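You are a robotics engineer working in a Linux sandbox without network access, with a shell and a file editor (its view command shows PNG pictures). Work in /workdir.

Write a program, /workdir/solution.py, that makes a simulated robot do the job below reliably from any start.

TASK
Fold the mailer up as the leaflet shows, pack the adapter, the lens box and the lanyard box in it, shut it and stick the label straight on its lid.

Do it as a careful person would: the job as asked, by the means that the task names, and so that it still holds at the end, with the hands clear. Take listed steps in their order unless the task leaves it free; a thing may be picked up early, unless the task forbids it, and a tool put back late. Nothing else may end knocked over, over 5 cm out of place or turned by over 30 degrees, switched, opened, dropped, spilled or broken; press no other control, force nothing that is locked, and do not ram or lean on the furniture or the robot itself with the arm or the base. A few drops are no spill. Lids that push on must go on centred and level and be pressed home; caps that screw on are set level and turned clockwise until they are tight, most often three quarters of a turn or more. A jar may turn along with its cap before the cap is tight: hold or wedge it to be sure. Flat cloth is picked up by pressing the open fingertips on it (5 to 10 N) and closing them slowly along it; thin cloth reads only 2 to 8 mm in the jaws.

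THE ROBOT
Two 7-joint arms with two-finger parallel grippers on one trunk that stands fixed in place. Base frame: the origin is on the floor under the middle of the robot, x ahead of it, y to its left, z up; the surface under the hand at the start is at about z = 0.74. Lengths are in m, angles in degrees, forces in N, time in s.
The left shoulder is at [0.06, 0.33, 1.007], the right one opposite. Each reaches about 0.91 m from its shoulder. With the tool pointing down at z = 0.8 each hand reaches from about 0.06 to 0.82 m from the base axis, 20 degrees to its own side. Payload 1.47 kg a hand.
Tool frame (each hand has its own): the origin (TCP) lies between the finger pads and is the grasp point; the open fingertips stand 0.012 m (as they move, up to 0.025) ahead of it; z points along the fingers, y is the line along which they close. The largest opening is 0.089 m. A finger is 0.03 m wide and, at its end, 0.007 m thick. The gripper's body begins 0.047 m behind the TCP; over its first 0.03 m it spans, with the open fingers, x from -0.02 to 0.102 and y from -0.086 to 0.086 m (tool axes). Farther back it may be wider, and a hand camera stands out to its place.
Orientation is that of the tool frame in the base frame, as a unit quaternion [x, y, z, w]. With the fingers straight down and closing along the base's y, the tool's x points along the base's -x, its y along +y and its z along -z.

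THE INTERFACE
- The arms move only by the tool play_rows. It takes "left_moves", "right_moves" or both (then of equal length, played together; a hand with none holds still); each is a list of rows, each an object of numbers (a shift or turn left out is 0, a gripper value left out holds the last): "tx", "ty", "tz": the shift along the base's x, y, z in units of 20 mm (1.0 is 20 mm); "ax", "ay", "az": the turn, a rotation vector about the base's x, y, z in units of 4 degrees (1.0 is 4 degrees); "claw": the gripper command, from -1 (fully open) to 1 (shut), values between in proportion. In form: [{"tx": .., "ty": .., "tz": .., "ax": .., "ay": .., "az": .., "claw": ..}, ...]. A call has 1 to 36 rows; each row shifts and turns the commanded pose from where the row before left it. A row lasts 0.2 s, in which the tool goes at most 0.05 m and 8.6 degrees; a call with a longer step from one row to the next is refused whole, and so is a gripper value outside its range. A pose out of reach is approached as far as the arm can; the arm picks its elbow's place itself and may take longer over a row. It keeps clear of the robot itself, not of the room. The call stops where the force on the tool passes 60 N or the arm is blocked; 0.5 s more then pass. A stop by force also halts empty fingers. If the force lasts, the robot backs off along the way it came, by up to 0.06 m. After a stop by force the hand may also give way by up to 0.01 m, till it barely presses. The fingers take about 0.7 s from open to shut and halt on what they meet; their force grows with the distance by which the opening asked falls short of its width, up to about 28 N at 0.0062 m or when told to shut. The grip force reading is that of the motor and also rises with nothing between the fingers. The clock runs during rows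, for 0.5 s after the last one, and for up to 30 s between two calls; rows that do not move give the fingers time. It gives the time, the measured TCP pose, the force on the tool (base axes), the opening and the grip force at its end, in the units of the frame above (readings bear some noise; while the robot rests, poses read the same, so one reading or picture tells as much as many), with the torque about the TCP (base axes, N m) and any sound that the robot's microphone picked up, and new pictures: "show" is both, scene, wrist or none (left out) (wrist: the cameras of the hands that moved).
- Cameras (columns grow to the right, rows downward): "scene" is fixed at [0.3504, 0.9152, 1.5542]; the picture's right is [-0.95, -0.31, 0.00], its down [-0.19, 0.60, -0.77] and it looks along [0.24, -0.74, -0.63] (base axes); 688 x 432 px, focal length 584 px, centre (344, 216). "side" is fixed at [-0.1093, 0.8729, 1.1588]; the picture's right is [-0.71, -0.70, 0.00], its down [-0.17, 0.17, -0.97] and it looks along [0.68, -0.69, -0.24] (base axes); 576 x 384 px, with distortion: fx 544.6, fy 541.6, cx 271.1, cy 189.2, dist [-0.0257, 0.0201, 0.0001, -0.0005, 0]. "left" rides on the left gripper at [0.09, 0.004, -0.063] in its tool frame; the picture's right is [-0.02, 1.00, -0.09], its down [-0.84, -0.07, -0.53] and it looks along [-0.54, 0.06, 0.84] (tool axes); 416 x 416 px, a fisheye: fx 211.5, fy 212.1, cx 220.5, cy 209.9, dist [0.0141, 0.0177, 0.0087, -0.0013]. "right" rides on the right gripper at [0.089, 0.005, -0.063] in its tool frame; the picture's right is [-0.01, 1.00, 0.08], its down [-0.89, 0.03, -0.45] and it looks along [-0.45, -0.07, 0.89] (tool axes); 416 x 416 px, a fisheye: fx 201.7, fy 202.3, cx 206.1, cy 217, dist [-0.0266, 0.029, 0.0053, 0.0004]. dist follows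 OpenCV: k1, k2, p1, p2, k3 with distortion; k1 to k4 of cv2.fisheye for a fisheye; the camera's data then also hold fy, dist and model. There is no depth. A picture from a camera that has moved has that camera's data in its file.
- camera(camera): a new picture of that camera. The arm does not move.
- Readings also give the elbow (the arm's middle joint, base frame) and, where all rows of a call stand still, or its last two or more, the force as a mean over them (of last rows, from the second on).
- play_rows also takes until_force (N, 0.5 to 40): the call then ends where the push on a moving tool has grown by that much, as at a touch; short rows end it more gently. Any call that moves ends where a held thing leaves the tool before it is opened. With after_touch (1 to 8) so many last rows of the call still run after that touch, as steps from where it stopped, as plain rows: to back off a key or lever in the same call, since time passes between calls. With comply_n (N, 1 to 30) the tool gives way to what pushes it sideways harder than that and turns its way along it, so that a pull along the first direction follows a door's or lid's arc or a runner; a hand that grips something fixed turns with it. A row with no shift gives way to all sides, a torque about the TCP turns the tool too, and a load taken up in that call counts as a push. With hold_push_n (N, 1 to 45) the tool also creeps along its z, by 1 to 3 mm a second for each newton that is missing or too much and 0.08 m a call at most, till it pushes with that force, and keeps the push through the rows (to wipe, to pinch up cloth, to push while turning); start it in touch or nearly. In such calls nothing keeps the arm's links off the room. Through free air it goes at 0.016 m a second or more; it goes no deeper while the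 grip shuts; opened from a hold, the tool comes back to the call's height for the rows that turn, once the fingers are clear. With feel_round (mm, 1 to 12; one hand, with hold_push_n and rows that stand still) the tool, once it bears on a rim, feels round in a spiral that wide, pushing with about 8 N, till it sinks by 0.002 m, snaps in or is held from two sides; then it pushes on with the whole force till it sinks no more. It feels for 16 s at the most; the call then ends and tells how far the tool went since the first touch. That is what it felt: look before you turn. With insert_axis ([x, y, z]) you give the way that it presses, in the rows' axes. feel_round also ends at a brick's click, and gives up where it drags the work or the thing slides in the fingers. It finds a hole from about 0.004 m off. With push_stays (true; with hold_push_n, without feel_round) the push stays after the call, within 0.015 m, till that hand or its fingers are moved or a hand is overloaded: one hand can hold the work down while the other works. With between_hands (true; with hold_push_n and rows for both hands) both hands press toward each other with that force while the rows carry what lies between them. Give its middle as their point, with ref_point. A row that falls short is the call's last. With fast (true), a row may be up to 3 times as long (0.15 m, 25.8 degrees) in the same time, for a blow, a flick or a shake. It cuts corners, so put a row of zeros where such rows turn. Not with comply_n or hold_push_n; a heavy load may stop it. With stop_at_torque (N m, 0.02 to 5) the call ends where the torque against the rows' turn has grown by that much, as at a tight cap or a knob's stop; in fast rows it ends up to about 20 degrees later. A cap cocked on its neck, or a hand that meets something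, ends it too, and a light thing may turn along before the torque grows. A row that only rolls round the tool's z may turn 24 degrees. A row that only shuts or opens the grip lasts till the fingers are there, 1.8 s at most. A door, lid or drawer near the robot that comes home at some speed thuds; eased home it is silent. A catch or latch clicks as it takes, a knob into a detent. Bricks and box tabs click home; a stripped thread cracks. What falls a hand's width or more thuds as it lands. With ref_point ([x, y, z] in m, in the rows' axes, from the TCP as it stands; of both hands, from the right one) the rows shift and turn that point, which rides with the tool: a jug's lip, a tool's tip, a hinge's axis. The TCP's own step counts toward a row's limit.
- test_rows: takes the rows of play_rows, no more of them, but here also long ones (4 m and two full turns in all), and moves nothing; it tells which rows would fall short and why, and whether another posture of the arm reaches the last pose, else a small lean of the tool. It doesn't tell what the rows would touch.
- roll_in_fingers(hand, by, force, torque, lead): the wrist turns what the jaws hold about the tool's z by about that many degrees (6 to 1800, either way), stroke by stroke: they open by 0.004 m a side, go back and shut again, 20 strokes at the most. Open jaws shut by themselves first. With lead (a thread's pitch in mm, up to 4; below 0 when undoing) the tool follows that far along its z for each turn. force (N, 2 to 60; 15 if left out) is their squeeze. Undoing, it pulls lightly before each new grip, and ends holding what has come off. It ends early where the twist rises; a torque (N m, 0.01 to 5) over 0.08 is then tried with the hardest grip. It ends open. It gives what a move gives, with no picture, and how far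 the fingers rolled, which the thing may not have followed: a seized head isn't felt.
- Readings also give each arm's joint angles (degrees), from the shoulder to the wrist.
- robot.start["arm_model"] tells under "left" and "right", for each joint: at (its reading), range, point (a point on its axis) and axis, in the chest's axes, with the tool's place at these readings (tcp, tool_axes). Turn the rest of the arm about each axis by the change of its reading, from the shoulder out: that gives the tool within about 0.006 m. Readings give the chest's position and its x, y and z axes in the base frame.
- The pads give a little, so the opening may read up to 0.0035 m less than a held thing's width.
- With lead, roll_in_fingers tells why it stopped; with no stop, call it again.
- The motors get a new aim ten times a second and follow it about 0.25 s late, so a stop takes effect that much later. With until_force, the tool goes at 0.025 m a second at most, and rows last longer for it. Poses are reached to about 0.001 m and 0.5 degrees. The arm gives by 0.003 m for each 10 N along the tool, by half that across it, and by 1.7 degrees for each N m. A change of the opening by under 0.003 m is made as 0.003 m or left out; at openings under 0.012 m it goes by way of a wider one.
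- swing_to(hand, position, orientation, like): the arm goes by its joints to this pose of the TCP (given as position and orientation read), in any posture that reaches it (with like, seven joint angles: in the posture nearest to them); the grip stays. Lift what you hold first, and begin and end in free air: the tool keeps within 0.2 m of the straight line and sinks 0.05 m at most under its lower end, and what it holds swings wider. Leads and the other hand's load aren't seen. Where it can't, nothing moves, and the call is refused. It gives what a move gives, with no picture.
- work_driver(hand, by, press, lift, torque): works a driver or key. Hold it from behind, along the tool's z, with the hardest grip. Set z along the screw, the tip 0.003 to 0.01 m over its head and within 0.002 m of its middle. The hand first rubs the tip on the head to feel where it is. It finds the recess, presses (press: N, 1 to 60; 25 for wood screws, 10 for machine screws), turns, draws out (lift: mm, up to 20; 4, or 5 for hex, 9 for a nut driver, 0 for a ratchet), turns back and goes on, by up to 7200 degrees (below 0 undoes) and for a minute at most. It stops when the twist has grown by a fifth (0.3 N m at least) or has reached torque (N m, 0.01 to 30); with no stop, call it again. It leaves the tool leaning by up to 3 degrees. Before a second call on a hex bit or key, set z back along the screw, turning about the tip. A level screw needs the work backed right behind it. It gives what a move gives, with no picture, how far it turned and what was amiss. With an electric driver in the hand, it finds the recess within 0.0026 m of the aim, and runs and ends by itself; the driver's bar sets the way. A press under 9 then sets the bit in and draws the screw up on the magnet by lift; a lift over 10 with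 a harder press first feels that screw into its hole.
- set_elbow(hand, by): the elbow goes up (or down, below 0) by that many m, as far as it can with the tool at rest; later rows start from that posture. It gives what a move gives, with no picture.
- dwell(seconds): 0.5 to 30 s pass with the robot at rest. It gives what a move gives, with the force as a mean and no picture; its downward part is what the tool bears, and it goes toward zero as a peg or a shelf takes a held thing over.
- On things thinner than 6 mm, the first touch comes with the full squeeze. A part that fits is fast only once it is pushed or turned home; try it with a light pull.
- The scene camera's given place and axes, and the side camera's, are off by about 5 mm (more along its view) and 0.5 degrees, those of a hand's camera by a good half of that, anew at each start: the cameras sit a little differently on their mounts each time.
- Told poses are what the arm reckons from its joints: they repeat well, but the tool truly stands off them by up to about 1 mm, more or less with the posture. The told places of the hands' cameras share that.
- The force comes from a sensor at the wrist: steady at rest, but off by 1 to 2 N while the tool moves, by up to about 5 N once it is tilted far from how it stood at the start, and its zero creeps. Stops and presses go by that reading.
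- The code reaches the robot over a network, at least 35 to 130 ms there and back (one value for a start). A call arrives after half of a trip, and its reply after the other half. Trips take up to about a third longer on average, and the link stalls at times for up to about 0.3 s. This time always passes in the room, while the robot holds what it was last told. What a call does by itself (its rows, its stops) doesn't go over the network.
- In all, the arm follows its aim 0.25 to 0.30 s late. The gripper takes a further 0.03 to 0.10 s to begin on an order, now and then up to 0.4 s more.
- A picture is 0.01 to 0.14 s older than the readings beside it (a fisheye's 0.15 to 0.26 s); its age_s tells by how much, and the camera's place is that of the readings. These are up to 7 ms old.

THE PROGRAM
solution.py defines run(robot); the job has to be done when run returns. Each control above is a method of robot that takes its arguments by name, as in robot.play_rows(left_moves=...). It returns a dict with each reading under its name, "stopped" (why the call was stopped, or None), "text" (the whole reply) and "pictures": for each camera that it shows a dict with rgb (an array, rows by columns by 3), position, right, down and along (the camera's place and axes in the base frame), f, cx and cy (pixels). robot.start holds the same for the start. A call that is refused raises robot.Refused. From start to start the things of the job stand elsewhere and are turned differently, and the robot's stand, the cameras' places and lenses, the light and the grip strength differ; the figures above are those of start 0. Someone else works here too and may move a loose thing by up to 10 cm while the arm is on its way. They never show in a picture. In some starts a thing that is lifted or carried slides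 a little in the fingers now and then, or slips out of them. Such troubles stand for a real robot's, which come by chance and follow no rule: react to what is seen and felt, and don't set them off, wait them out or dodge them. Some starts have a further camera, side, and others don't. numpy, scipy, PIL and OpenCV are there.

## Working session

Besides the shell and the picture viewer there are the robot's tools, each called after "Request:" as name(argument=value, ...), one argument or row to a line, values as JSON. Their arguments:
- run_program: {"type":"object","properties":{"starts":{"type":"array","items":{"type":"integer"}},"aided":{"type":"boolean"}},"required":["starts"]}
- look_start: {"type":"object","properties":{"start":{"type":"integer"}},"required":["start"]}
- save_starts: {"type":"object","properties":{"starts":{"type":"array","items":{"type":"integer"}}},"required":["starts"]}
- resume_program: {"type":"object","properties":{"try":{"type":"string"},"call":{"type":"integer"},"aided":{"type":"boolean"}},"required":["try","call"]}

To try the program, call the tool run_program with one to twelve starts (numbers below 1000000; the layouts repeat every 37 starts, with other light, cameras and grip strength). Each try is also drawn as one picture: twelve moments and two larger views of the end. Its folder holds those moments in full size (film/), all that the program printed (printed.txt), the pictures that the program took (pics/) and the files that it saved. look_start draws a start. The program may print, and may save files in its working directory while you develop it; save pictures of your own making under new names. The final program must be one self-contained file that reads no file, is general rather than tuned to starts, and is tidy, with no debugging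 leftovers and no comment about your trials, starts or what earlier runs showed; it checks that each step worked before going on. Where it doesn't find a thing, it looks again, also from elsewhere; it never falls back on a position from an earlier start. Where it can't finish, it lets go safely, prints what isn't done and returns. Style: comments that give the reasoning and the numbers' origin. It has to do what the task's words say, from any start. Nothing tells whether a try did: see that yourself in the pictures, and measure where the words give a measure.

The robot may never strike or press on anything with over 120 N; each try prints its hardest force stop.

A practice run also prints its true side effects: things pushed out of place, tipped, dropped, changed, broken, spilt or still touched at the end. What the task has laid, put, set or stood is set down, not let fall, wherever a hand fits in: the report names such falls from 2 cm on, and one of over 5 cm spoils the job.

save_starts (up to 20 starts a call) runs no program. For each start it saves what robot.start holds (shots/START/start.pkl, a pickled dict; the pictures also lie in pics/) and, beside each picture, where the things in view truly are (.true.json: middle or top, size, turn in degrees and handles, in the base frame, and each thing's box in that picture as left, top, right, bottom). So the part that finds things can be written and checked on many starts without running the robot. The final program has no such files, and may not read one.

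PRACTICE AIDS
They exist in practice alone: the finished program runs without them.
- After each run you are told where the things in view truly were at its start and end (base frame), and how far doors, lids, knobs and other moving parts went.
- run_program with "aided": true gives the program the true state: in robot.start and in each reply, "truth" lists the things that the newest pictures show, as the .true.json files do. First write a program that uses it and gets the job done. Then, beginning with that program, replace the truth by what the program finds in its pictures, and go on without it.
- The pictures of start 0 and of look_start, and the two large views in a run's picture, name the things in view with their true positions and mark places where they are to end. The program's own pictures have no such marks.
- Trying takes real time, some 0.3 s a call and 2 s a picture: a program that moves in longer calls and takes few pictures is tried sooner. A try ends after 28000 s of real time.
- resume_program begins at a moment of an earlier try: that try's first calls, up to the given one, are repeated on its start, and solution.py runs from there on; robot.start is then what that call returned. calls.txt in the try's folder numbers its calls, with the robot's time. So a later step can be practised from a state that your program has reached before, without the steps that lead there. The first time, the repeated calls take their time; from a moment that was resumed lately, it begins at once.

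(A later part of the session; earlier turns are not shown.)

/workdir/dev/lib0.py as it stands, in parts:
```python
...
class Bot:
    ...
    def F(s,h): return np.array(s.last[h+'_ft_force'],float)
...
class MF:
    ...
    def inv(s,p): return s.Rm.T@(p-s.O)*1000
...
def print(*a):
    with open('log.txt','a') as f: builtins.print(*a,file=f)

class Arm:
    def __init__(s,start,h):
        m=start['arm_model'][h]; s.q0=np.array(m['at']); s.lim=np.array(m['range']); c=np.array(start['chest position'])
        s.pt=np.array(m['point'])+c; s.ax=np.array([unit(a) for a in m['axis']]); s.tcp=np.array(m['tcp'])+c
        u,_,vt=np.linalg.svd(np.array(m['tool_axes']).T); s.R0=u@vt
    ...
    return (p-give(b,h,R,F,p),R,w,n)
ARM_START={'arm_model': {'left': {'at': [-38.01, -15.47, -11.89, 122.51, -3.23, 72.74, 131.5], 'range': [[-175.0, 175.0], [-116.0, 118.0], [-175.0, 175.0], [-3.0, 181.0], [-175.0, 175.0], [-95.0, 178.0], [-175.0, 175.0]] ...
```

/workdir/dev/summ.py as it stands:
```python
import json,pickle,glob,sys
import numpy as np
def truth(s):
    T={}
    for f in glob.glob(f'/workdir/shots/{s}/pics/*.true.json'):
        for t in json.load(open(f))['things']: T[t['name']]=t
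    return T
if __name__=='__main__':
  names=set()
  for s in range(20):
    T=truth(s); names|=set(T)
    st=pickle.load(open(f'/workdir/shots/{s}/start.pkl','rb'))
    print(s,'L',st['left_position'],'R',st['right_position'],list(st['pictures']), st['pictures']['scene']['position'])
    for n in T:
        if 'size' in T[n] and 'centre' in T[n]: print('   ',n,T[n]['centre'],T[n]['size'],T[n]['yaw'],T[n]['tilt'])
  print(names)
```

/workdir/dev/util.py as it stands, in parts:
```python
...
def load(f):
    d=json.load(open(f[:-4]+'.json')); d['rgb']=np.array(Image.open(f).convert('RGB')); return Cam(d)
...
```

```bash
cd /workdir/dev; python3 -c "
from summ import *
for s in [0,37,74,7,44,81,14,51,88,1,1000,2,1001,3,1002,4,1003,19,500000,20,500001]:
    T=truth(s); st=pickle.load(open(f'/workdir/shots/{s}/start.pkl','rb'))
    print(s,s%37,T['mailer']['centre'],T['mailer']['yaw'],T['mailer']['size'],T['label']['centre'],T['label']['yaw'],T['adapter']['centre'],T['adapter']['size'],len(st['pictures']))
"
```

```text
0 0 [0.585, -0.047, 0.741] -89.0 [0.186, 0.093, 0.003] [0.601, -0.356, 0.815] -122.0 [0.747, 0.438, 0.756] [0.041, 0.054, 0.025] 4
37 0 [0.585, -0.047, 0.741] -89.0 [0.186, 0.093, 0.003] [0.601, -0.356, 0.815] -122.0 [0.747, 0.438, 0.756] [0.041, 0.054, 0.025] 4
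74 0 [0.585, -0.047, 0.741] -89.0 [0.186, 0.093, 0.003] [0.601, -0.356, 0.815] -122.0 [0.747, 0.438, 0.756] [0.041, 0.054, 0.025] 4
7 7 [0.57, -0.02, 0.736] 135.0 [0.186, 0.093, 0.003] [0.555, -0.272, 0.81] -109.0 [0.515, 0.421, 0.753] [0.04, 0.052, 0.028] 4
44 7 [0.57, -0.02, 0.736] 135.0 [0.186, 0.093, 0.003] [0.555, -0.272, 0.81] -109.0 [0.515, 0.421, 0.753] [0.04, 0.052, 0.028] 4
81 7 [0.57, -0.021, 0.736] 135.0 [0.186, 0.093, 0.003] [0.555, -0.272, 0.81] -110.0 [0.515, 0.421, 0.753] [0.04, 0.052, 0.028] 4
14 14 [0.706, -0.222, 0.742] 121.0 [0.186, 0.093, 0.003] [0.589, -0.518, 0.816] -73.0 [0.815, 0.02, 0.758] [0.037, 0.048, 0.026] 4
51 14 [0.706, -0.222, 0.742] 121.0 [0.186, 0.093, 0.003] [0.589, -0.518, 0.816] -73.0 [0.815, 0.02, 0.758] [0.037, 0.048, 0.026] 4
88 14 [0.706, -0.222, 0.742] 121.0 [0.186, 0.093, 0.003] [0.589, -0.518, 0.816] -73.0 [0.815, 0.02, 0.758] [0.037, 0.048, 0.026] 4
1 1 [0.59, 0.006, 0.739] -81.0 [0.186, 0.093, 0.003] [0.653, -0.31, 0.813] -67.0 [0.588, 0.291, 0.754] [0.042, 0.055, 0.026] 4
1000 1 [0.59, 0.007, 0.739] -81.0 [0.186, 0.093, 0.003] [0.653, -0.31, 0.813] -67.0 [0.588, 0.291, 0.754] [0.042, 0.055, 0.026] 4
2 2 [0.526, -0.071, 0.748] -128.0 [0.186, 0.093, 0.003] [0.542, -0.425, 0.822] -84.0 [0.55, 0.285, 0.764] [0.039, 0.051, 0.026] 4
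1001 2 [0.526, -0.071, 0.748] -128.0 [0.186, 0.093, 0.003] [0.542, -0.425, 0.822] -84.0 [0.55, 0.285, 0.764] [0.039, 0.051, 0.026] 4
3 3 [0.532, 0.009, 0.741] -115.0 [0.186, 0.093, 0.003] [0.628, -0.334, 0.815] -52.0 [0.497, 0.399, 0.756] [0.043, 0.056, 0.026] 4
1002 3 [0.532, 0.009, 0.741] -115.0 [0.186, 0.093, 0.003] [0.628, -0.334, 0.815] -52.0 [0.497, 0.399, 0.756] [0.043, 0.056, 0.026] 4
4 4 [0.542, 0.008, 0.736] -57.0 [0.186, 0.093, 0.003] [0.506, -0.403, 0.81] -69.0 [0.518, 0.325, 0.753] [0.039, 0.051, 0.029] 4
1003 4 [0.542, 0.008, 0.736] -57.0 [0.186, 0.093, 0.003] [0.506, -0.403, 0.81] -69.0 [0.518, 0.325, 0.753] [0.039, 0.051, 0.029] 4
19 19 [0.598, 0.042, 0.751] -133.0 [0.186, 0.093, 0.003] [0.554, -0.367, 0.825] -126.0 [0.569, 0.405, 0.767] [0.04, 0.051, 0.025] 4
500000 19 [0.598, 0.042, 0.751] -133.0 [0.186, 0.093, 0.003] [0.554, -0.367, 0.825] -126.0 [0.569, 0.405, 0.767] [0.04, 0.051, 0.025] 4
20 20 [0.604, -0.008, 0.743] -100.0 [0.186, 0.093, 0.003] [0.637, -0.339, 0.817] -108.0 [0.731, 0.251, 0.758] [0.037, 0.048, 0.025] 4
500001 20 [0.604, -0.008, 0.743] -100.0 [0.186, 0.093, 0.003] [0.637, -0.339, 0.817] -108.0 [0.731, 0.251, 0.758] [0.037, 0.048, 0.025] 4
```

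```bash
mkdir -p /workdir/src; cd /workdir/src; cat > a_head.py <<'E'
import re
from collections import namedtuple

import cv2
import numpy as np
from scipy.optimize import least_squares
from scipy.spatial.transform import Rotation

HANDS = ("left", "right")
HAND = {-1: "left", 1: "right"}  # the hand that serves each side of the mailer
UP = np.array([0.0, 0.0, 1.0])


class Trouble(Exception):
    """A step did not work; the text says which."""


# ---------------------------------------------------------------- geometry

def vec(*values):
    return np.array(values, float)


def unit(v):
    v = np.asarray(v, float)
    return v / np.linalg.norm(v, axis=-1, keepdims=True)


def sin(degrees):
    return np.sin(np.radians(degrees))


def cos(degrees):
    return np.cos(np.radians(degrees))


def heading(x, y):
    return np.degrees(np.arctan2(y, x))


def wrap(degrees, period=360):
    return (degrees + period / 2) % period - period / 2


def turn(axis, degrees):
    """Rotation matrix about a unit axis."""
    return cv2.Rodrigues(np.asarray(axis, float) * np.radians(degrees))[0]


def turn_between(first, second):
    """Rotation vector, in degrees, that takes one orientation to the other."""
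    return Rotation.from_matrix(second @ first.T).as_rotvec(degrees=True)


def from_rotvec(degrees):
    return cv2.Rodrigues(np.radians(np.asarray(degrees, float)))[0]


def aim(camera, lean_u=0.0, lean_v=0.0):
    """Tool orientation: fingers down and the hand's camera toward the heading
    `camera`, then the wrist leaned over toward +u and +v by so many degrees."""
    upright = turn(UP, camera) @ np.diag([1.0, -1.0, -1.0])
    return from_rotvec([-lean_v, lean_u, 0]) @ upright


class Frame:
    """A level frame (u, v, z) with its origin on the table. With side = -1 it
    is mirrored in u, so that one description of a move serves both hands."""

    def __init__(self, origin, yaw, side=1):
        self.origin, self.yaw, self.side = np.array(origin, float), float(yaw), side
        self.axes = turn(UP, yaw) @ np.diag([side, 1.0, 1.0])

    def mirrored(self, side):
        return Frame(self.origin, self.yaw, side)

    def point(self, local):
        return self.origin + np.asarray(local, float) @ self.axes.T

    def local(self, point):
        return (np.asarray(point, float) - self.origin) @ self.axes

    def orient(self, tool):
        return self.axes @ tool @ np.diag([1.0, self.side, 1.0])


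E
cat > b_arm.py <<'E'
# ---------------------------------------------------------------- the arms

OPEN = 88.8  # the jaws' largest opening
# N m per radian at each joint, from pressing the hands on a table and
# comparing the commanded with the measured pose.
JOINT_STIFFNESS = vec(900, 1250, 900, 850, 850, 700, 700)
TOOL_GIVE = vec(0.15, 0.15, 0.3)  # mm per N along the tool's axes (data sheet)

# A commanded TCP pose, the jaws' opening and the least number of rows to it.
Way = namedtuple("Way", "position tool opening rows", defaults=(None, None, None, 1))
PAUSE = Way(rows=2)  # two still rows make the force reading a mean


def finger_length(opening):
    """How far the fingertips stand ahead of the TCP: 12 mm when open; they
    swing on 55 mm links that then stand 35.5 mm out and 42 mm ahead."""
    return 12.0 - 42.0 + np.sqrt(55.0**2 - (35.5 - (OPEN - opening) / 2) ** 2)


class Arm:
    """Kinematics of one arm, from the model that the robot gives."""

    def __init__(self, start, hand):
        model = start["arm_model"][hand]
        chest = np.array(start["chest position"])
        self.zero = np.array(model["at"])
        self.limits = np.array(model["range"])
        self.points = 1000 * (np.array(model["point"]) + chest)
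        self.axes = unit(model["axis"])
        self.tcp = 1000 * (np.array(model["tcp"]) + chest)
        self.tool = Rotation.from_matrix(np.array(model["tool_axes"]).T).as_matrix()
        self.shoulder = self.points[0]

    def forward(self, joints):
        """TCP, tool orientation, and a point on and the axis of each joint."""
        rotation, shift, points, axes = np.eye(3), np.zeros(3), [], []
        for point, axis, angle in zip(self.points, self.axes, joints - self.zero):
            points.append(rotation @ point + shift)
            axes.append(rotation @ axis)
            step = turn(axis, angle)
            shift = shift + rotation @ (point - step @ point)
            rotation = rotation @ step
        return rotation @ self.tcp + shift, rotation @ self.tool, np.array(points), np.array(axes)

    def solve(self, position, tool, joints, tidy=False):
        """Joint angles for a pose, near the given ones, and the miss in mm.
        With `tidy`, the spare freedom keeps the elbow up and the last joint
        off its stops."""
        joints = np.array(joints, float)
        for count in range(45):
            tcp, now, points, axes = self.forward(joints)
            error = np.r_[position - tcp, 300 * np.radians(turn_between(now, tool))]
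            tidying = tidy and count < 25
            if np.linalg.norm(error) < 0.1 and not tidying:
                break
            jacobian = np.vstack([np.cross(axes, tcp - points).T, 300 * axes.T])
            inverse = jacobian.T @ np.linalg.inv(jacobian @ jacobian.T + 100 * np.eye(6))
            step = np.degrees(inverse @ error)
            if tidying:
                wish = np.zeros(7)
                wish[2] = -0.3 * joints[2]
                wish[6] = np.clip(joints[6], -150, 150) - joints[6]
                step += wish - inverse @ jacobian @ wish
            joints += step * min(1.0, 20 / (np.abs(step).max() + 1e-9))
            joints[:6] = np.clip(joints[:6], self.limits[:6, 0] + 3, self.limits[:6, 1] - 3)
            # The elbow is stretched at about 23 degrees; keep some bend.
            joints[3] = max(joints[3], 35.0)
        return joints, np.linalg.norm(error)

    def posture(self, position, tool):
        """The elbow-up joint angles for a pose, and the miss in mm."""
        wrist = position - 250 * tool[:, 2] - self.shoulder
        seed = vec(heading(*wrist[:2]) * self.axes[0, 2], 20, 0, 95, 0, 65, 0)
        now = self.forward(seed)
        seed[6] = turn_between(now[1], tool) @ now[3][6]
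        joints, _ = self.solve(position, tool, seed)
        joints[6] = wrap(joints[6])
        return self.solve(position, tool, joints, tidy=True)

    def give(self, joints, force):
        """How far the TCP yields to a force on the tool."""
        tcp, tool, points, axes = self.forward(joints)
        jacobian = np.cross(axes, tcp - points).T
        in_joints = jacobian @ (jacobian.T @ force / JOINT_STIFFNESS) / 1000
        return in_joints + tool @ (tool.T @ force * TOOL_GIVE)


class Hands:
    """Moves the hands through waypoints. Rows are steps from the commanded
    pose, which differs from the measured one under load, so it is tracked."""

    def __init__(self, robot):
        self.robot, self.reply = robot, robot.start
        self.arms = {hand: Arm(robot.start, hand) for hand in HANDS}
        self.command = {hand: Way(self.position(hand), self.tool(hand), self.opening(hand))
                        for hand in HANDS}

    def position(self, hand):
        return 1000 * np.array(self.reply[hand + "_position"])

    def tool(self, hand):
        return Rotation.from_quat(self.reply[hand + "_orientation"]).as_matrix()

    def opening(self, hand):
        return 1000 * self.reply[hand + "_gripper_width"]

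    def force(self, hand):
        return np.array(self.reply[hand + "_ft_force"])

    def joints(self, hand):
        return np.array(self.reply[hand + "_joint angles"])

    def fingertips(self, hand):
        return self.position(hand) + self.tool(hand)[:, 2] * finger_length(self.opening(hand))

    def way(self, hand, frame, tip, tool, opening, pad=None, push=None, rows=1):
        """The waypoint that puts the middle between the fingertips at `tip`.
        With `pad`, a direction, it is the pad's end of the finger on that
        side. With `push`, the aim lies as far beyond as makes that force."""
        tool = frame.orient(tool)
        side = 0 if pad is None else np.sign(frame.axes @ pad @ tool[:, 1])
        position = frame.point(tip) - tool @ vec(0, side * opening / 2, finger_length(opening))
        if push is not None:
            joints, _ = self.arms[hand].solve(position, tool, self.joints(hand))
            position = position + self.arms[hand].give(joints, frame.axes @ push)
        return Way(position, tool, opening, rows)

    def _steps(self, hand, ways, stride):
        """One waypoint a row; a row may turn 8.6 degrees at the most."""
        last, steps = self.command[hand], []
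        for way in ways:
            way = Way(*(old if new is None else new for old, new in zip(last, way)))
            shift, rotvec = way.position - last.position, turn_between(last.tool, way.tool)
            rows = int(np.ceil(max(way.rows, np.linalg.norm(shift) / stride,
                                   np.linalg.norm(rotvec) / 8.4)))
            for part in np.arange(1, rows + 1) / rows:
                steps.append(Way(last.position + part * shift, from_rotvec(part * rotvec) @ last.tool,
                                 last.opening + part * (way.opening - last.opening)))
            last = way
        return steps

    @staticmethod
    def _row(last, way):
        values = np.r_[(way.position - last.position) / 20, turn_between(last.tool, way.tool) / 4]
        row = dict(zip(("tx", "ty", "tz", "ax", "ay", "az"), values.tolist()))
        if abs(way.opening - last.opening) > 1e-6:
            row["claw"] = float(np.clip(1 - 2 * way.opening / OPEN, -1, 1))
        return row

    def move(self, paths, stride=40.0, **options):
        """Plays {hand: waypoints}. Returns why it was stopped, or None."""
        steps = {hand: self._steps(hand, ways, stride) for hand, ways in paths.items()}
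        count = max(map(len, steps.values()))
        for first in range(0, count, 36):  # a call takes 36 rows
            parts = {hand: [self.command[hand]] + (own + own[-1:] * count)[first:min(first + 36, count)]
                     for hand, own in steps.items()}
            rows = {hand + "_moves": [self._row(*pair) for pair in zip(part, part[1:])]
                    for hand, part in parts.items()}
            self.reply = self.robot.play_rows(**rows, **options)
            stopped = self.reply["stopped"]
            if stopped:
                self._after_stop(stopped, parts)
                return stopped
            self.command.update({hand: part[-1] for hand, part in parts.items()})
        return None

    def _after_stop(self, stopped, parts):
        """Follows what the robot says it has done with the commanded pose."""
        told = re.search(r"in row (\d+)", stopped)
        for hand in HANDS:
            opening = self.command[hand].opening
            if hand in parts:
                row = int(told.group(1)) if told else len(parts[hand]) - 1
                before, after = parts[hand][row - 1], parts[hand][row]
                opening, along = after.opening, after.position - before.position
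                if "row's line" in stopped:
                    part = (self.position(hand) - before.position) @ along / (along @ along + 1e-9)
                    self.command[hand] = after._replace(position=before.position + part * along)
            if "row's line" not in stopped:
                self.command[hand] = Way(self.position(hand), self.tool(hand), opening)

    def swing(self, hand, way):
        """Goes by the joints, through free air, to a pose in a tidy posture."""
        like, _ = self.arms[hand].posture(way.position, way.tool)
        self.reply = self.robot.swing_to(
            hand=hand, position=(way.position / 1000).tolist(),
            orientation=Rotation.from_matrix(way.tool).as_quat().tolist(), like=like.tolist())
        if self.reply["stopped"]:
            self._after_stop(self.reply["stopped"], {})
        else:
            self.command[hand] = way._replace(opening=self.command[hand].opening)


E
cat > c_model.py <<'E'
# ---------------------------------------------------------------- the mailer

CARD = 2.8       # thickness of the board
HALF_U = 93.3    # from the middle of the base to the side walls' creases
HALF_V = 46.5    # from the middle of the base to the long walls' creases
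WALL = 58.0      # height of a wall, crease to crease
LID = 90.0       # from the lid's hinge to the tuck flap's crease

Panel = namedtuple("Panel", "parent pivot axis outline")


def die_cut():
    """The blank's panels as measured on rectified pictures of it. u points to
    the right and v toward the lid; parents come before their children."""

    def whole(half):
        return half + [(-u, v) for u, v in reversed(half)]

    panels = {
        "base": (None, (0, 0), (1, 0), whole([(HALF_U, -HALF_V), (HALF_U, HALF_V)])),
        "front": ("base", (0, -HALF_V), (-1, 0),
                  whole([(4, -94), (9, -98), (11, -104.5), (90, -104.5), (90, -HALF_V)])),
        "back": ("base", (0, HALF_V), (1, 0), whole([(90, HALF_V), (90, 104.5)])),
        "lid": ("back", (0, 104.5), (1, 0), whole([(82.3, 104.5), (82.3, 194.5)])),
        "tuck": ("lid", (0, 194.5), (1, 0),
                 whole([(76.5, 194.5), (76.5, 227), (74.5, 236), (69, 242.5), (60, 245)])),
    }
    ear = [(90, 50), (128, 50), (132, 54), (132, 88), (106, 102.3), (90, 102.3)]
    wing = [(82.3, 107.5), (95, 111), (108, 120), (120, 133), (131, 149), (131, 171), (82.3, 188)]
    for side, name in HAND.items():
        for part, parent, crease, outline in (
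                ("front ear", "front", 90, [(u, -v) for u, v in ear]),
                ("back ear", "back", 90, ear),
                ("wing", "lid", 82.3, wing),
                ("outer", "base", HALF_U, [(HALF_U, -48), (151.3, -48), (151.3, 48), (HALF_U, 48)]),
                ("top", name + " outer", 151.3,
                 [(151.3, -43.7), (158.1, -43.7), (158.1, 43.7), (151.3, 43.7)]),
                ("inner", name + " top", 158.1,
                 [(158.1, -43.7), (214, -40.7), (214, 40.7), (158.1, 43.7)])):
            panels[f"{name} {part}"] = (parent, (side * crease, 0), (0, -side),
                                        [(side * u, v) for u, v in outline])
    return {name: Panel(parent, vec(*pivot, CARD / 2), vec(*axis, 0),
                        np.array([(u, v, CARD / 2) for u, v in outline]))
            for name, (parent, pivot, axis, outline) in panels.items()}


PANELS = die_cut()


def panel_poses(angles):
    """Rotation and shift of each panel when the creases stand at `angles`."""
    poses = {None: (np.eye(3), np.zeros(3))}
    for name, panel in PANELS.items():
        rotation, shift = poses[panel.parent]
        fold = turn(panel.axis, angles.get(name, 0.0))
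        poses[name] = (rotation @ fold, shift + rotation @ (panel.pivot - fold @ panel.pivot))
    return poses


def folded(angles, name, u, v, above=0.0):
    """Where the flat blank's point (u, v) of a panel is after folding; `above`
    counts from the board's middle toward the face that lay upward."""
    rotation, shift = panel_poses(angles)[name]
    return rotation @ vec(u, v, CARD / 2 + above) + shift


E
cd ../dev; python3 - <<'E'
import pickle
s=pickle.load(open('/workdir/shots/0/start.pkl','rb'))
open('armstart.py','w').write('ARM_START='+repr({'arm_model':s['arm_model']})+'\n')
E
cat > dbg.py <<'E'
# ---- dev only
import builtins, time, pickle
np.set_printoptions(precision=1,suppress=True,linewidth=200)
def print(*a):
    with open('log.txt','a') as f: builtins.print(*a,file=f)
SHORT={'front wall':'F','back wall':'B','lid':'lid','tuck flap':'tuck'}
def short(n):
    n=n[7:]
    return SHORT.get(n) or ''.join(w[0] for w in n.split()).upper()
def myname(n):
    n=n[7:]
    return n.replace('wall top','top').replace(' wall','').replace(' flap','').replace('lid wing','wing')
class Spy:
    def __init__(s,robot):
        s.r=robot; s.start=dict(robot.start); s.start.setdefault('arm_model',ARM_START['arm_model']); s.Refused=robot.Refused
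        s.n=0; s.T={}; s.fresh=set(); s.take(robot.start); s.rec=[]; s.last=s.start
        if 'left_position' not in s.start: s.start.update(s.dwell(seconds=0.5))
    def take(s,r):
        s.fresh=set()
        for t in r.get('truth') or []: s.T[t['name']]=t; s.fresh.add(t['name'])
    def __getattr__(s,name):
        def f(**kw):
            r=getattr(s.r,name)(**kw); s.n+=1; s.take(r)
            if 'clock' in r: s.last=r
            if r.get('stopped') and 'as much as was asked' not in r['stopped']: print(f'  [{s.n}] STOP',r['stopped'][:150])
            ex=[l for l in r['text'].split('\n') if not l.startswith(('left_','right_','left joints','right joints','chest','clock','stop','taken'))]
            if ex: print(f'  [{s.n}] {name}:',str(ex)[:400])
            return r
        return f
    def state(s,all=False):
        m=s.T.get('mailer',{})
        return f"M{m.get('centre')} y{m.get('yaw')} t{m.get('tilt')} "+' '.join(f"{short(n)}={t['now']:.0f}" for n,t in sorted(s.T.items()) if 'now' in t and abs(t['now'])>0.9 and (all or n in s.fresh))
    def angles(s): return {myname(n):t['now'] for n,t in s.T.items() if 'now' in t}
    def frame(s):
        m=s.T['mailer']; o=1000*np.array(m['centre']); 
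        if not 'z0' in s.__dict__: s.z0=1000*m['foot_top_z'][0]
        o[2]=s.z0; return Frame(o,m['yaw'])
def rep(label):
    r=SPY.last; F=SPY.frame() if SPY.T else Frame([0,0,0],-90); out=[]
    for h in HANDS:
        R=Rotation.from_quat(r[h+'_orientation']).as_matrix(); w=1000*r[h+'_gripper_width']
        out+=[h[0].upper(),np.round(F.local(1000*np.array(r[h+'_position'])+R[:,2]*finger_length(w))).astype(int),f'w{w:.0f}',np.array(r[h+'_ft_force'])@F.axes]
    print(SPY.n,r['clock'],label,*out,SPY.state())
E
cat > geom.py <<'E'
"design-time clearance checks"
import sys
for f in ('a_head','b_arm','c_model'): exec(open(f'/workdir/src/{f}.py').read())
def _box(x0,x1,y0,y1,z0,z1,st=3):
    g=[np.linspace(a,b,int(abs(b-a)/st)+2) for a,b in((x0,x1),(y0,y1),(z0,z1))]
    P=np.stack(np.meshgrid(*g,indexing='ij'),-1); m=np.ones(P.shape[:3],bool); m[1:-1,1:-1,1:-1]=False
    return P[m]
def _link(a,b,hx,r):
    return np.vstack([_box(-hx,hx,p[0]-r,p[0]+r,p[1]-r,p[1]+r,4) for p in np.linspace(a,b,10)])
def gripper(w):
    zt=finger_length(w); G={}; h=w/2
    el=(51+35*(w/OPEN)**0.8-5, -44-26*w/OPEN)
    for s,n in((1,'+'),(-1,'-')):
        G['finger'+n]=np.vstack([_box(-15,15,h,h+6.5,zt-12,zt),_box(-15.5,15.5,h,h+12.5,zt-42,zt-12)])*[1,s,1]
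        G['link'+n]=np.vstack([_link((h+8,zt-46),(h+22,zt-62),13,5),_link((h+8,zt-46),(20,-85),13,5),_link((h+22,zt-62),el,7,5),_link(el,(45,-88),7,5)])*[1,s,1]
    B=_box(-1,1,-51,51,-145,-42,4); B=_box(-30,30,-51,51,-145,-42,4); B[:,0]*=(22+15*(-42-B[:,2])/103)/30; G['body']=B
    a,z=np.meshgrid(np.arange(0,360,6),np.arange(-290,-144,4)); G['wrist']=np.stack([42*cos(a),42*sin(a),z],-1).reshape(-1,3)
    G['cam']=np.vstack([_box(-13,13,-13,13,-13,13)@turn((0,1,0),30)+[97,4,-74]]+[_box(-4,4,-4,4,-4,4)+p for p in np.linspace([35,4,-125],[90,4,-80],12)])
    G['box']=_box(-57,-32,-17,17,-122,-82)
    return G
def poly_dist(P,poly):
    A=poly[:,:2];B=np.roll(A,-1,0);p=P[:,None,:2];d=B-A
    t=np.clip(((p-A)*d).sum(-1)/(d*d).sum(-1),0,1); e=np.linalg.norm(p-A-t[...,None]*d,axis=-1).min(1)
    c=((A[:,1]>p[...,1])!=(B[:,1]>p[...,1]))&(p[...,0]<A[:,0]+(p[...,1]-A[:,1])*d[:,0]/np.where(d[:,1]==0,1e-9,d[:,1]))
    e[c.sum(1)%2==1]=0
    return np.hypot(e,np.maximum(np.abs(P[:,2]-CARD/2)-CARD/2,0))
def place(tip,tool,w,pad=None):
    side=0 if pad is None else np.sign(np.array(pad)@tool[:,1])
    p=np.array(tip)-tool@vec(0,side*w/2,finger_length(w))
    return {k:v@tool.T+p for k,v in gripper(w).items()}
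def clear(angles,tip,tool,w,pad=None,lim=15):
    G=place(tip,tool,w,pad); poses=panel_poses(angles); out=[]
    for k,P in G.items():
        if P[:,2].min()<lim: out.append((P[:,2].min(),k,'table'))
        for n,pn in PANELS.items():
            R,t=poses[n]; Q=(P-t)@R; Q=Q[np.abs(Q[:,2])<lim+3]
            if len(Q):
                d=poly_dist(Q,pn.outline).min()
                if d<lim: out.append((d,k,n))
    return ', '.join(f'{k}/{n} {d:.0f}' for d,k,n in sorted(out))
np.set_printoptions(precision=1,suppress=True,linewidth=200)
E
cat > t.py <<'E'
from geom import *
A={'front':72,'back':72}
for cam,lu,lv in ((0,30,0),(0,35,-10),(0,25,5),(-90,45,-20),(-90,40,0),(-45,35,-15),(45,35,-15)):
    print(cam,lu,lv)
    T=aim(cam,lu,lv)
    for tip in ((124,80,14),(124,50,14),(110,20,14),(80,12,14),(65,25,14)):
        print('  ',tip,clear(A,tip,T,0), place(tip,T,0)['cam'].min(0)[2].round(),place(tip,T,0)['cam'].max(0)[0].round())
E
python3 t.py
```

```text
0 30 0
   (124, 80, 14) finger+/right back ear 5, finger+/table 6, finger-/table 6, box/right wing 11, body/right wing 13 33.0 275.0
   (124, 50, 14) finger+/right back ear 0, finger-/right back ear 0, finger+/right outer 4, finger-/right outer 4, finger+/table 6, finger-/table 6, body/right wing 13, link-/right back ear 14, finger+/right top 14 33.0 275.0
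   (110, 20, 14) finger+/right outer 4, finger-/right outer 4, body/right wing 4, finger+/table 6, finger-/table 6 33.0 261.0
   (80, 12, 14) finger+/base 4, finger-/base 4, finger+/right outer 4, finger-/right outer 4, link-/right wing 5, body/right wing 5, finger+/table 6, finger-/table 6, link-/right back ear 14, body/lid 14 33.0 231.0
   (65, 25, 14) body/lid 0, body/right wing 0, link-/right wing 0, finger+/base 4, finger-/base 4, finger+/table 6, finger-/table 6, link-/lid 7, link-/right back ear 7, link-/back 10, body/right back ear 10, finger-/back 12, finger-/right back ear 13 33.0 216.0
0 35 -10
   (124, 80, 14) finger+/right back ear 1, finger+/table 4, finger-/table 5, link+/right back ear 12, finger-/right back ear 13 18.0 277.0
   (124, 50, 14) finger+/right back ear 0, finger-/right back ear 0, finger+/right outer 2, finger-/right outer 4, finger+/table 4, finger-/table 5, finger+/right top 13, finger-/right top 15 18.0 277.0
   (110, 20, 14) finger+/right outer 2, finger-/right outer 3, finger+/table 4, finger-/table 5 18.0 263.0
   (80, 12, 14) finger+/base 2, finger+/right outer 2, finger-/base 3, finger-/right outer 3, finger+/table 4, finger-/table 5, body/right front ear 11, link+/right front ear 13 18.0 233.0
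   (65, 25, 14) finger+/base 2, link-/right wing 2, finger-/base 3, body/right wing 4, finger+/table 4, finger-/table 5, body/lid 11, link-/right back ear 12, finger-/back 13, finger+/right outer 14, finger-/right back ear 14, body/right back ear 14, finger-/right outer 15 18.0 218.0
0 25 5
   (124, 80, 14) body/right wing 6, finger-/table 7, box/right wing 7, finger+/right back ear 8, finger+/table 8 43.0 272.0
   (124, 50, 14) finger+/right back ear 0, finger-/right back ear 0, finger+/right outer 5, finger-/right outer 5, body/right wing 6, finger-/table 7, finger+/table 8, box/right wing 9, link-/right back ear 12, finger+/right top 15, link+/right back ear 15 43.0 272.0
   (110, 20, 14) body/right wing 0, finger-/right outer 4, finger+/right outer 5, finger-/table 7, finger+/table 8, link-/right wing 11 43.0 258.0
   (80, 12, 14) body/right wing 0, link-/right wing 0, finger-/right outer 4, finger-/base 4, finger+/right outer 5, finger+/base 5, body/lid 5, finger-/table 7, finger+/table 8, link-/right back ear 10, body/right back ear 14, link-/back 15 43.0 228.0
   (65, 25, 14) body/lid 0, body/right wing 0, link-/right wing 0, link-/lid 1, finger-/base 4, finger+/base 5, link-/back 6, link-/right back ear 6, finger-/table 7, finger+/table 8, body/right back ear 9, finger-/back 11, finger-/right back ear 13, body/back 14, body/tuck 15 43.0 213.0
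-90 45 -20
   (124, 80, 14) finger+/right back ear 0, finger-/table 5, finger-/right back ear 6, body/right wing 6, finger+/table 9, link+/right back ear 11, body/right inner 13 29.0 226.0
   (124, 50, 14) finger+/right back ear 0, finger-/right back ear 0, finger-/right outer 2, finger-/table 5, finger+/right outer 7, finger+/table 9, body/right inner 12, finger-/right top 12 29.0 226.0
   (110, 20, 14) finger-/right outer 2, finger-/table 5, finger+/right outer 7, finger+/table 9, body/right inner 12, finger-/right back ear 13 29.0 212.0
   (80, 12, 14) finger-/base 2, finger-/table 5, finger-/right outer 6, finger+/base 7, finger+/table 9, body/right inner 12, body/right top 12, body/right outer 15 29.0 182.0
   (65, 25, 14) finger-/base 2, finger-/table 5, finger+/base 7, finger-/back 9, finger+/table 9, finger+/back 11, body/right outer 12, finger-/right outer 13, finger-/right back ear 14, body/right top 14 29.0 167.0
-90 40 0
   (124, 80, 14) body/right wing 0, link+/right wing 0, finger+/right back ear 4, finger-/right back ear 8, finger-/table 10, finger+/table 14 70.0 223.0
   (124, 50, 14) finger+/right back ear 0, finger-/right back ear 0, body/right wing 4, finger-/right outer 7, finger-/table 10, finger+/right outer 11, finger+/table 14 70.0 223.0
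   (110, 20, 14) finger-/right outer 7, finger-/table 10, finger+/right outer 11, finger-/right back ear 12, finger+/right back ear 13, finger+/table 14 70.0 209.0
   (80, 12, 14) finger-/base 7, finger-/table 10, box/right wing 11, finger-/right outer 11, finger+/base 11, finger+/table 14 70.0 179.0
   (65, 25, 14) box/right wing 0, finger-/base 7, finger-/back 7, finger+/back 9, finger-/table 10, finger-/right back ear 11, body/right back ear 11, finger+/base 11, finger+/table 14 70.0 164.0
-45 35 -15
   (124, 80, 14) finger+/right back ear 3, finger-/table 4, finger+/table 5, link+/right back ear 11 17.0 248.0
   (124, 50, 14) finger+/right back ear 0, finger-/right back ear 0, finger-/right outer 1, finger+/right outer 3, finger-/table 4, finger+/table 5, finger-/right top 10, finger-/right inner 15 17.0 248.0
   (110, 20, 14) finger-/right outer 1, finger+/right outer 3, finger-/table 4, finger+/table 5 17.0 234.0
   (80, 12, 14) finger-/base 1, finger-/right outer 2, finger+/base 3, finger-/table 4, finger+/table 5, finger+/right outer 6, body/right front ear 12, body/front 13 17.0 204.0
   (65, 25, 14) finger-/base 1, finger+/base 3, finger-/table 4, finger+/table 5, finger-/right outer 10, finger-/back 12, link-/right back ear 14 17.0 189.0
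45 35 -15
   (124, 80, 14) body/right wing 0, finger+/right back ear 0, finger-/right back ear 1, finger+/table 7, link-/right wing 8, finger-/table 11, link+/right back ear 11, link-/right back ear 12 44.0 264.0
   (124, 50, 14) finger+/right back ear 0, finger-/right back ear 0, finger+/right outer 7, finger+/table 7, link-/right wing 10, finger-/table 11, body/right wing 11, finger-/right outer 11, finger+/right top 13 44.0 264.0
   (110, 20, 14) finger+/right outer 4, finger+/table 7, finger-/right outer 8, finger-/table 11, finger-/right back ear 13 44.0 250.0
   (80, 12, 14) finger+/base 4, finger+/right outer 4, body/right front ear 6, finger+/table 7, finger-/base 8, finger-/right outer 9, finger-/table 11 44.0 220.0
   (65, 25, 14) finger+/base 4, finger+/table 7, finger-/base 8, finger-/back 9, finger-/table 11, finger+/right outer 11, finger+/back 11 44.0 205.0
```

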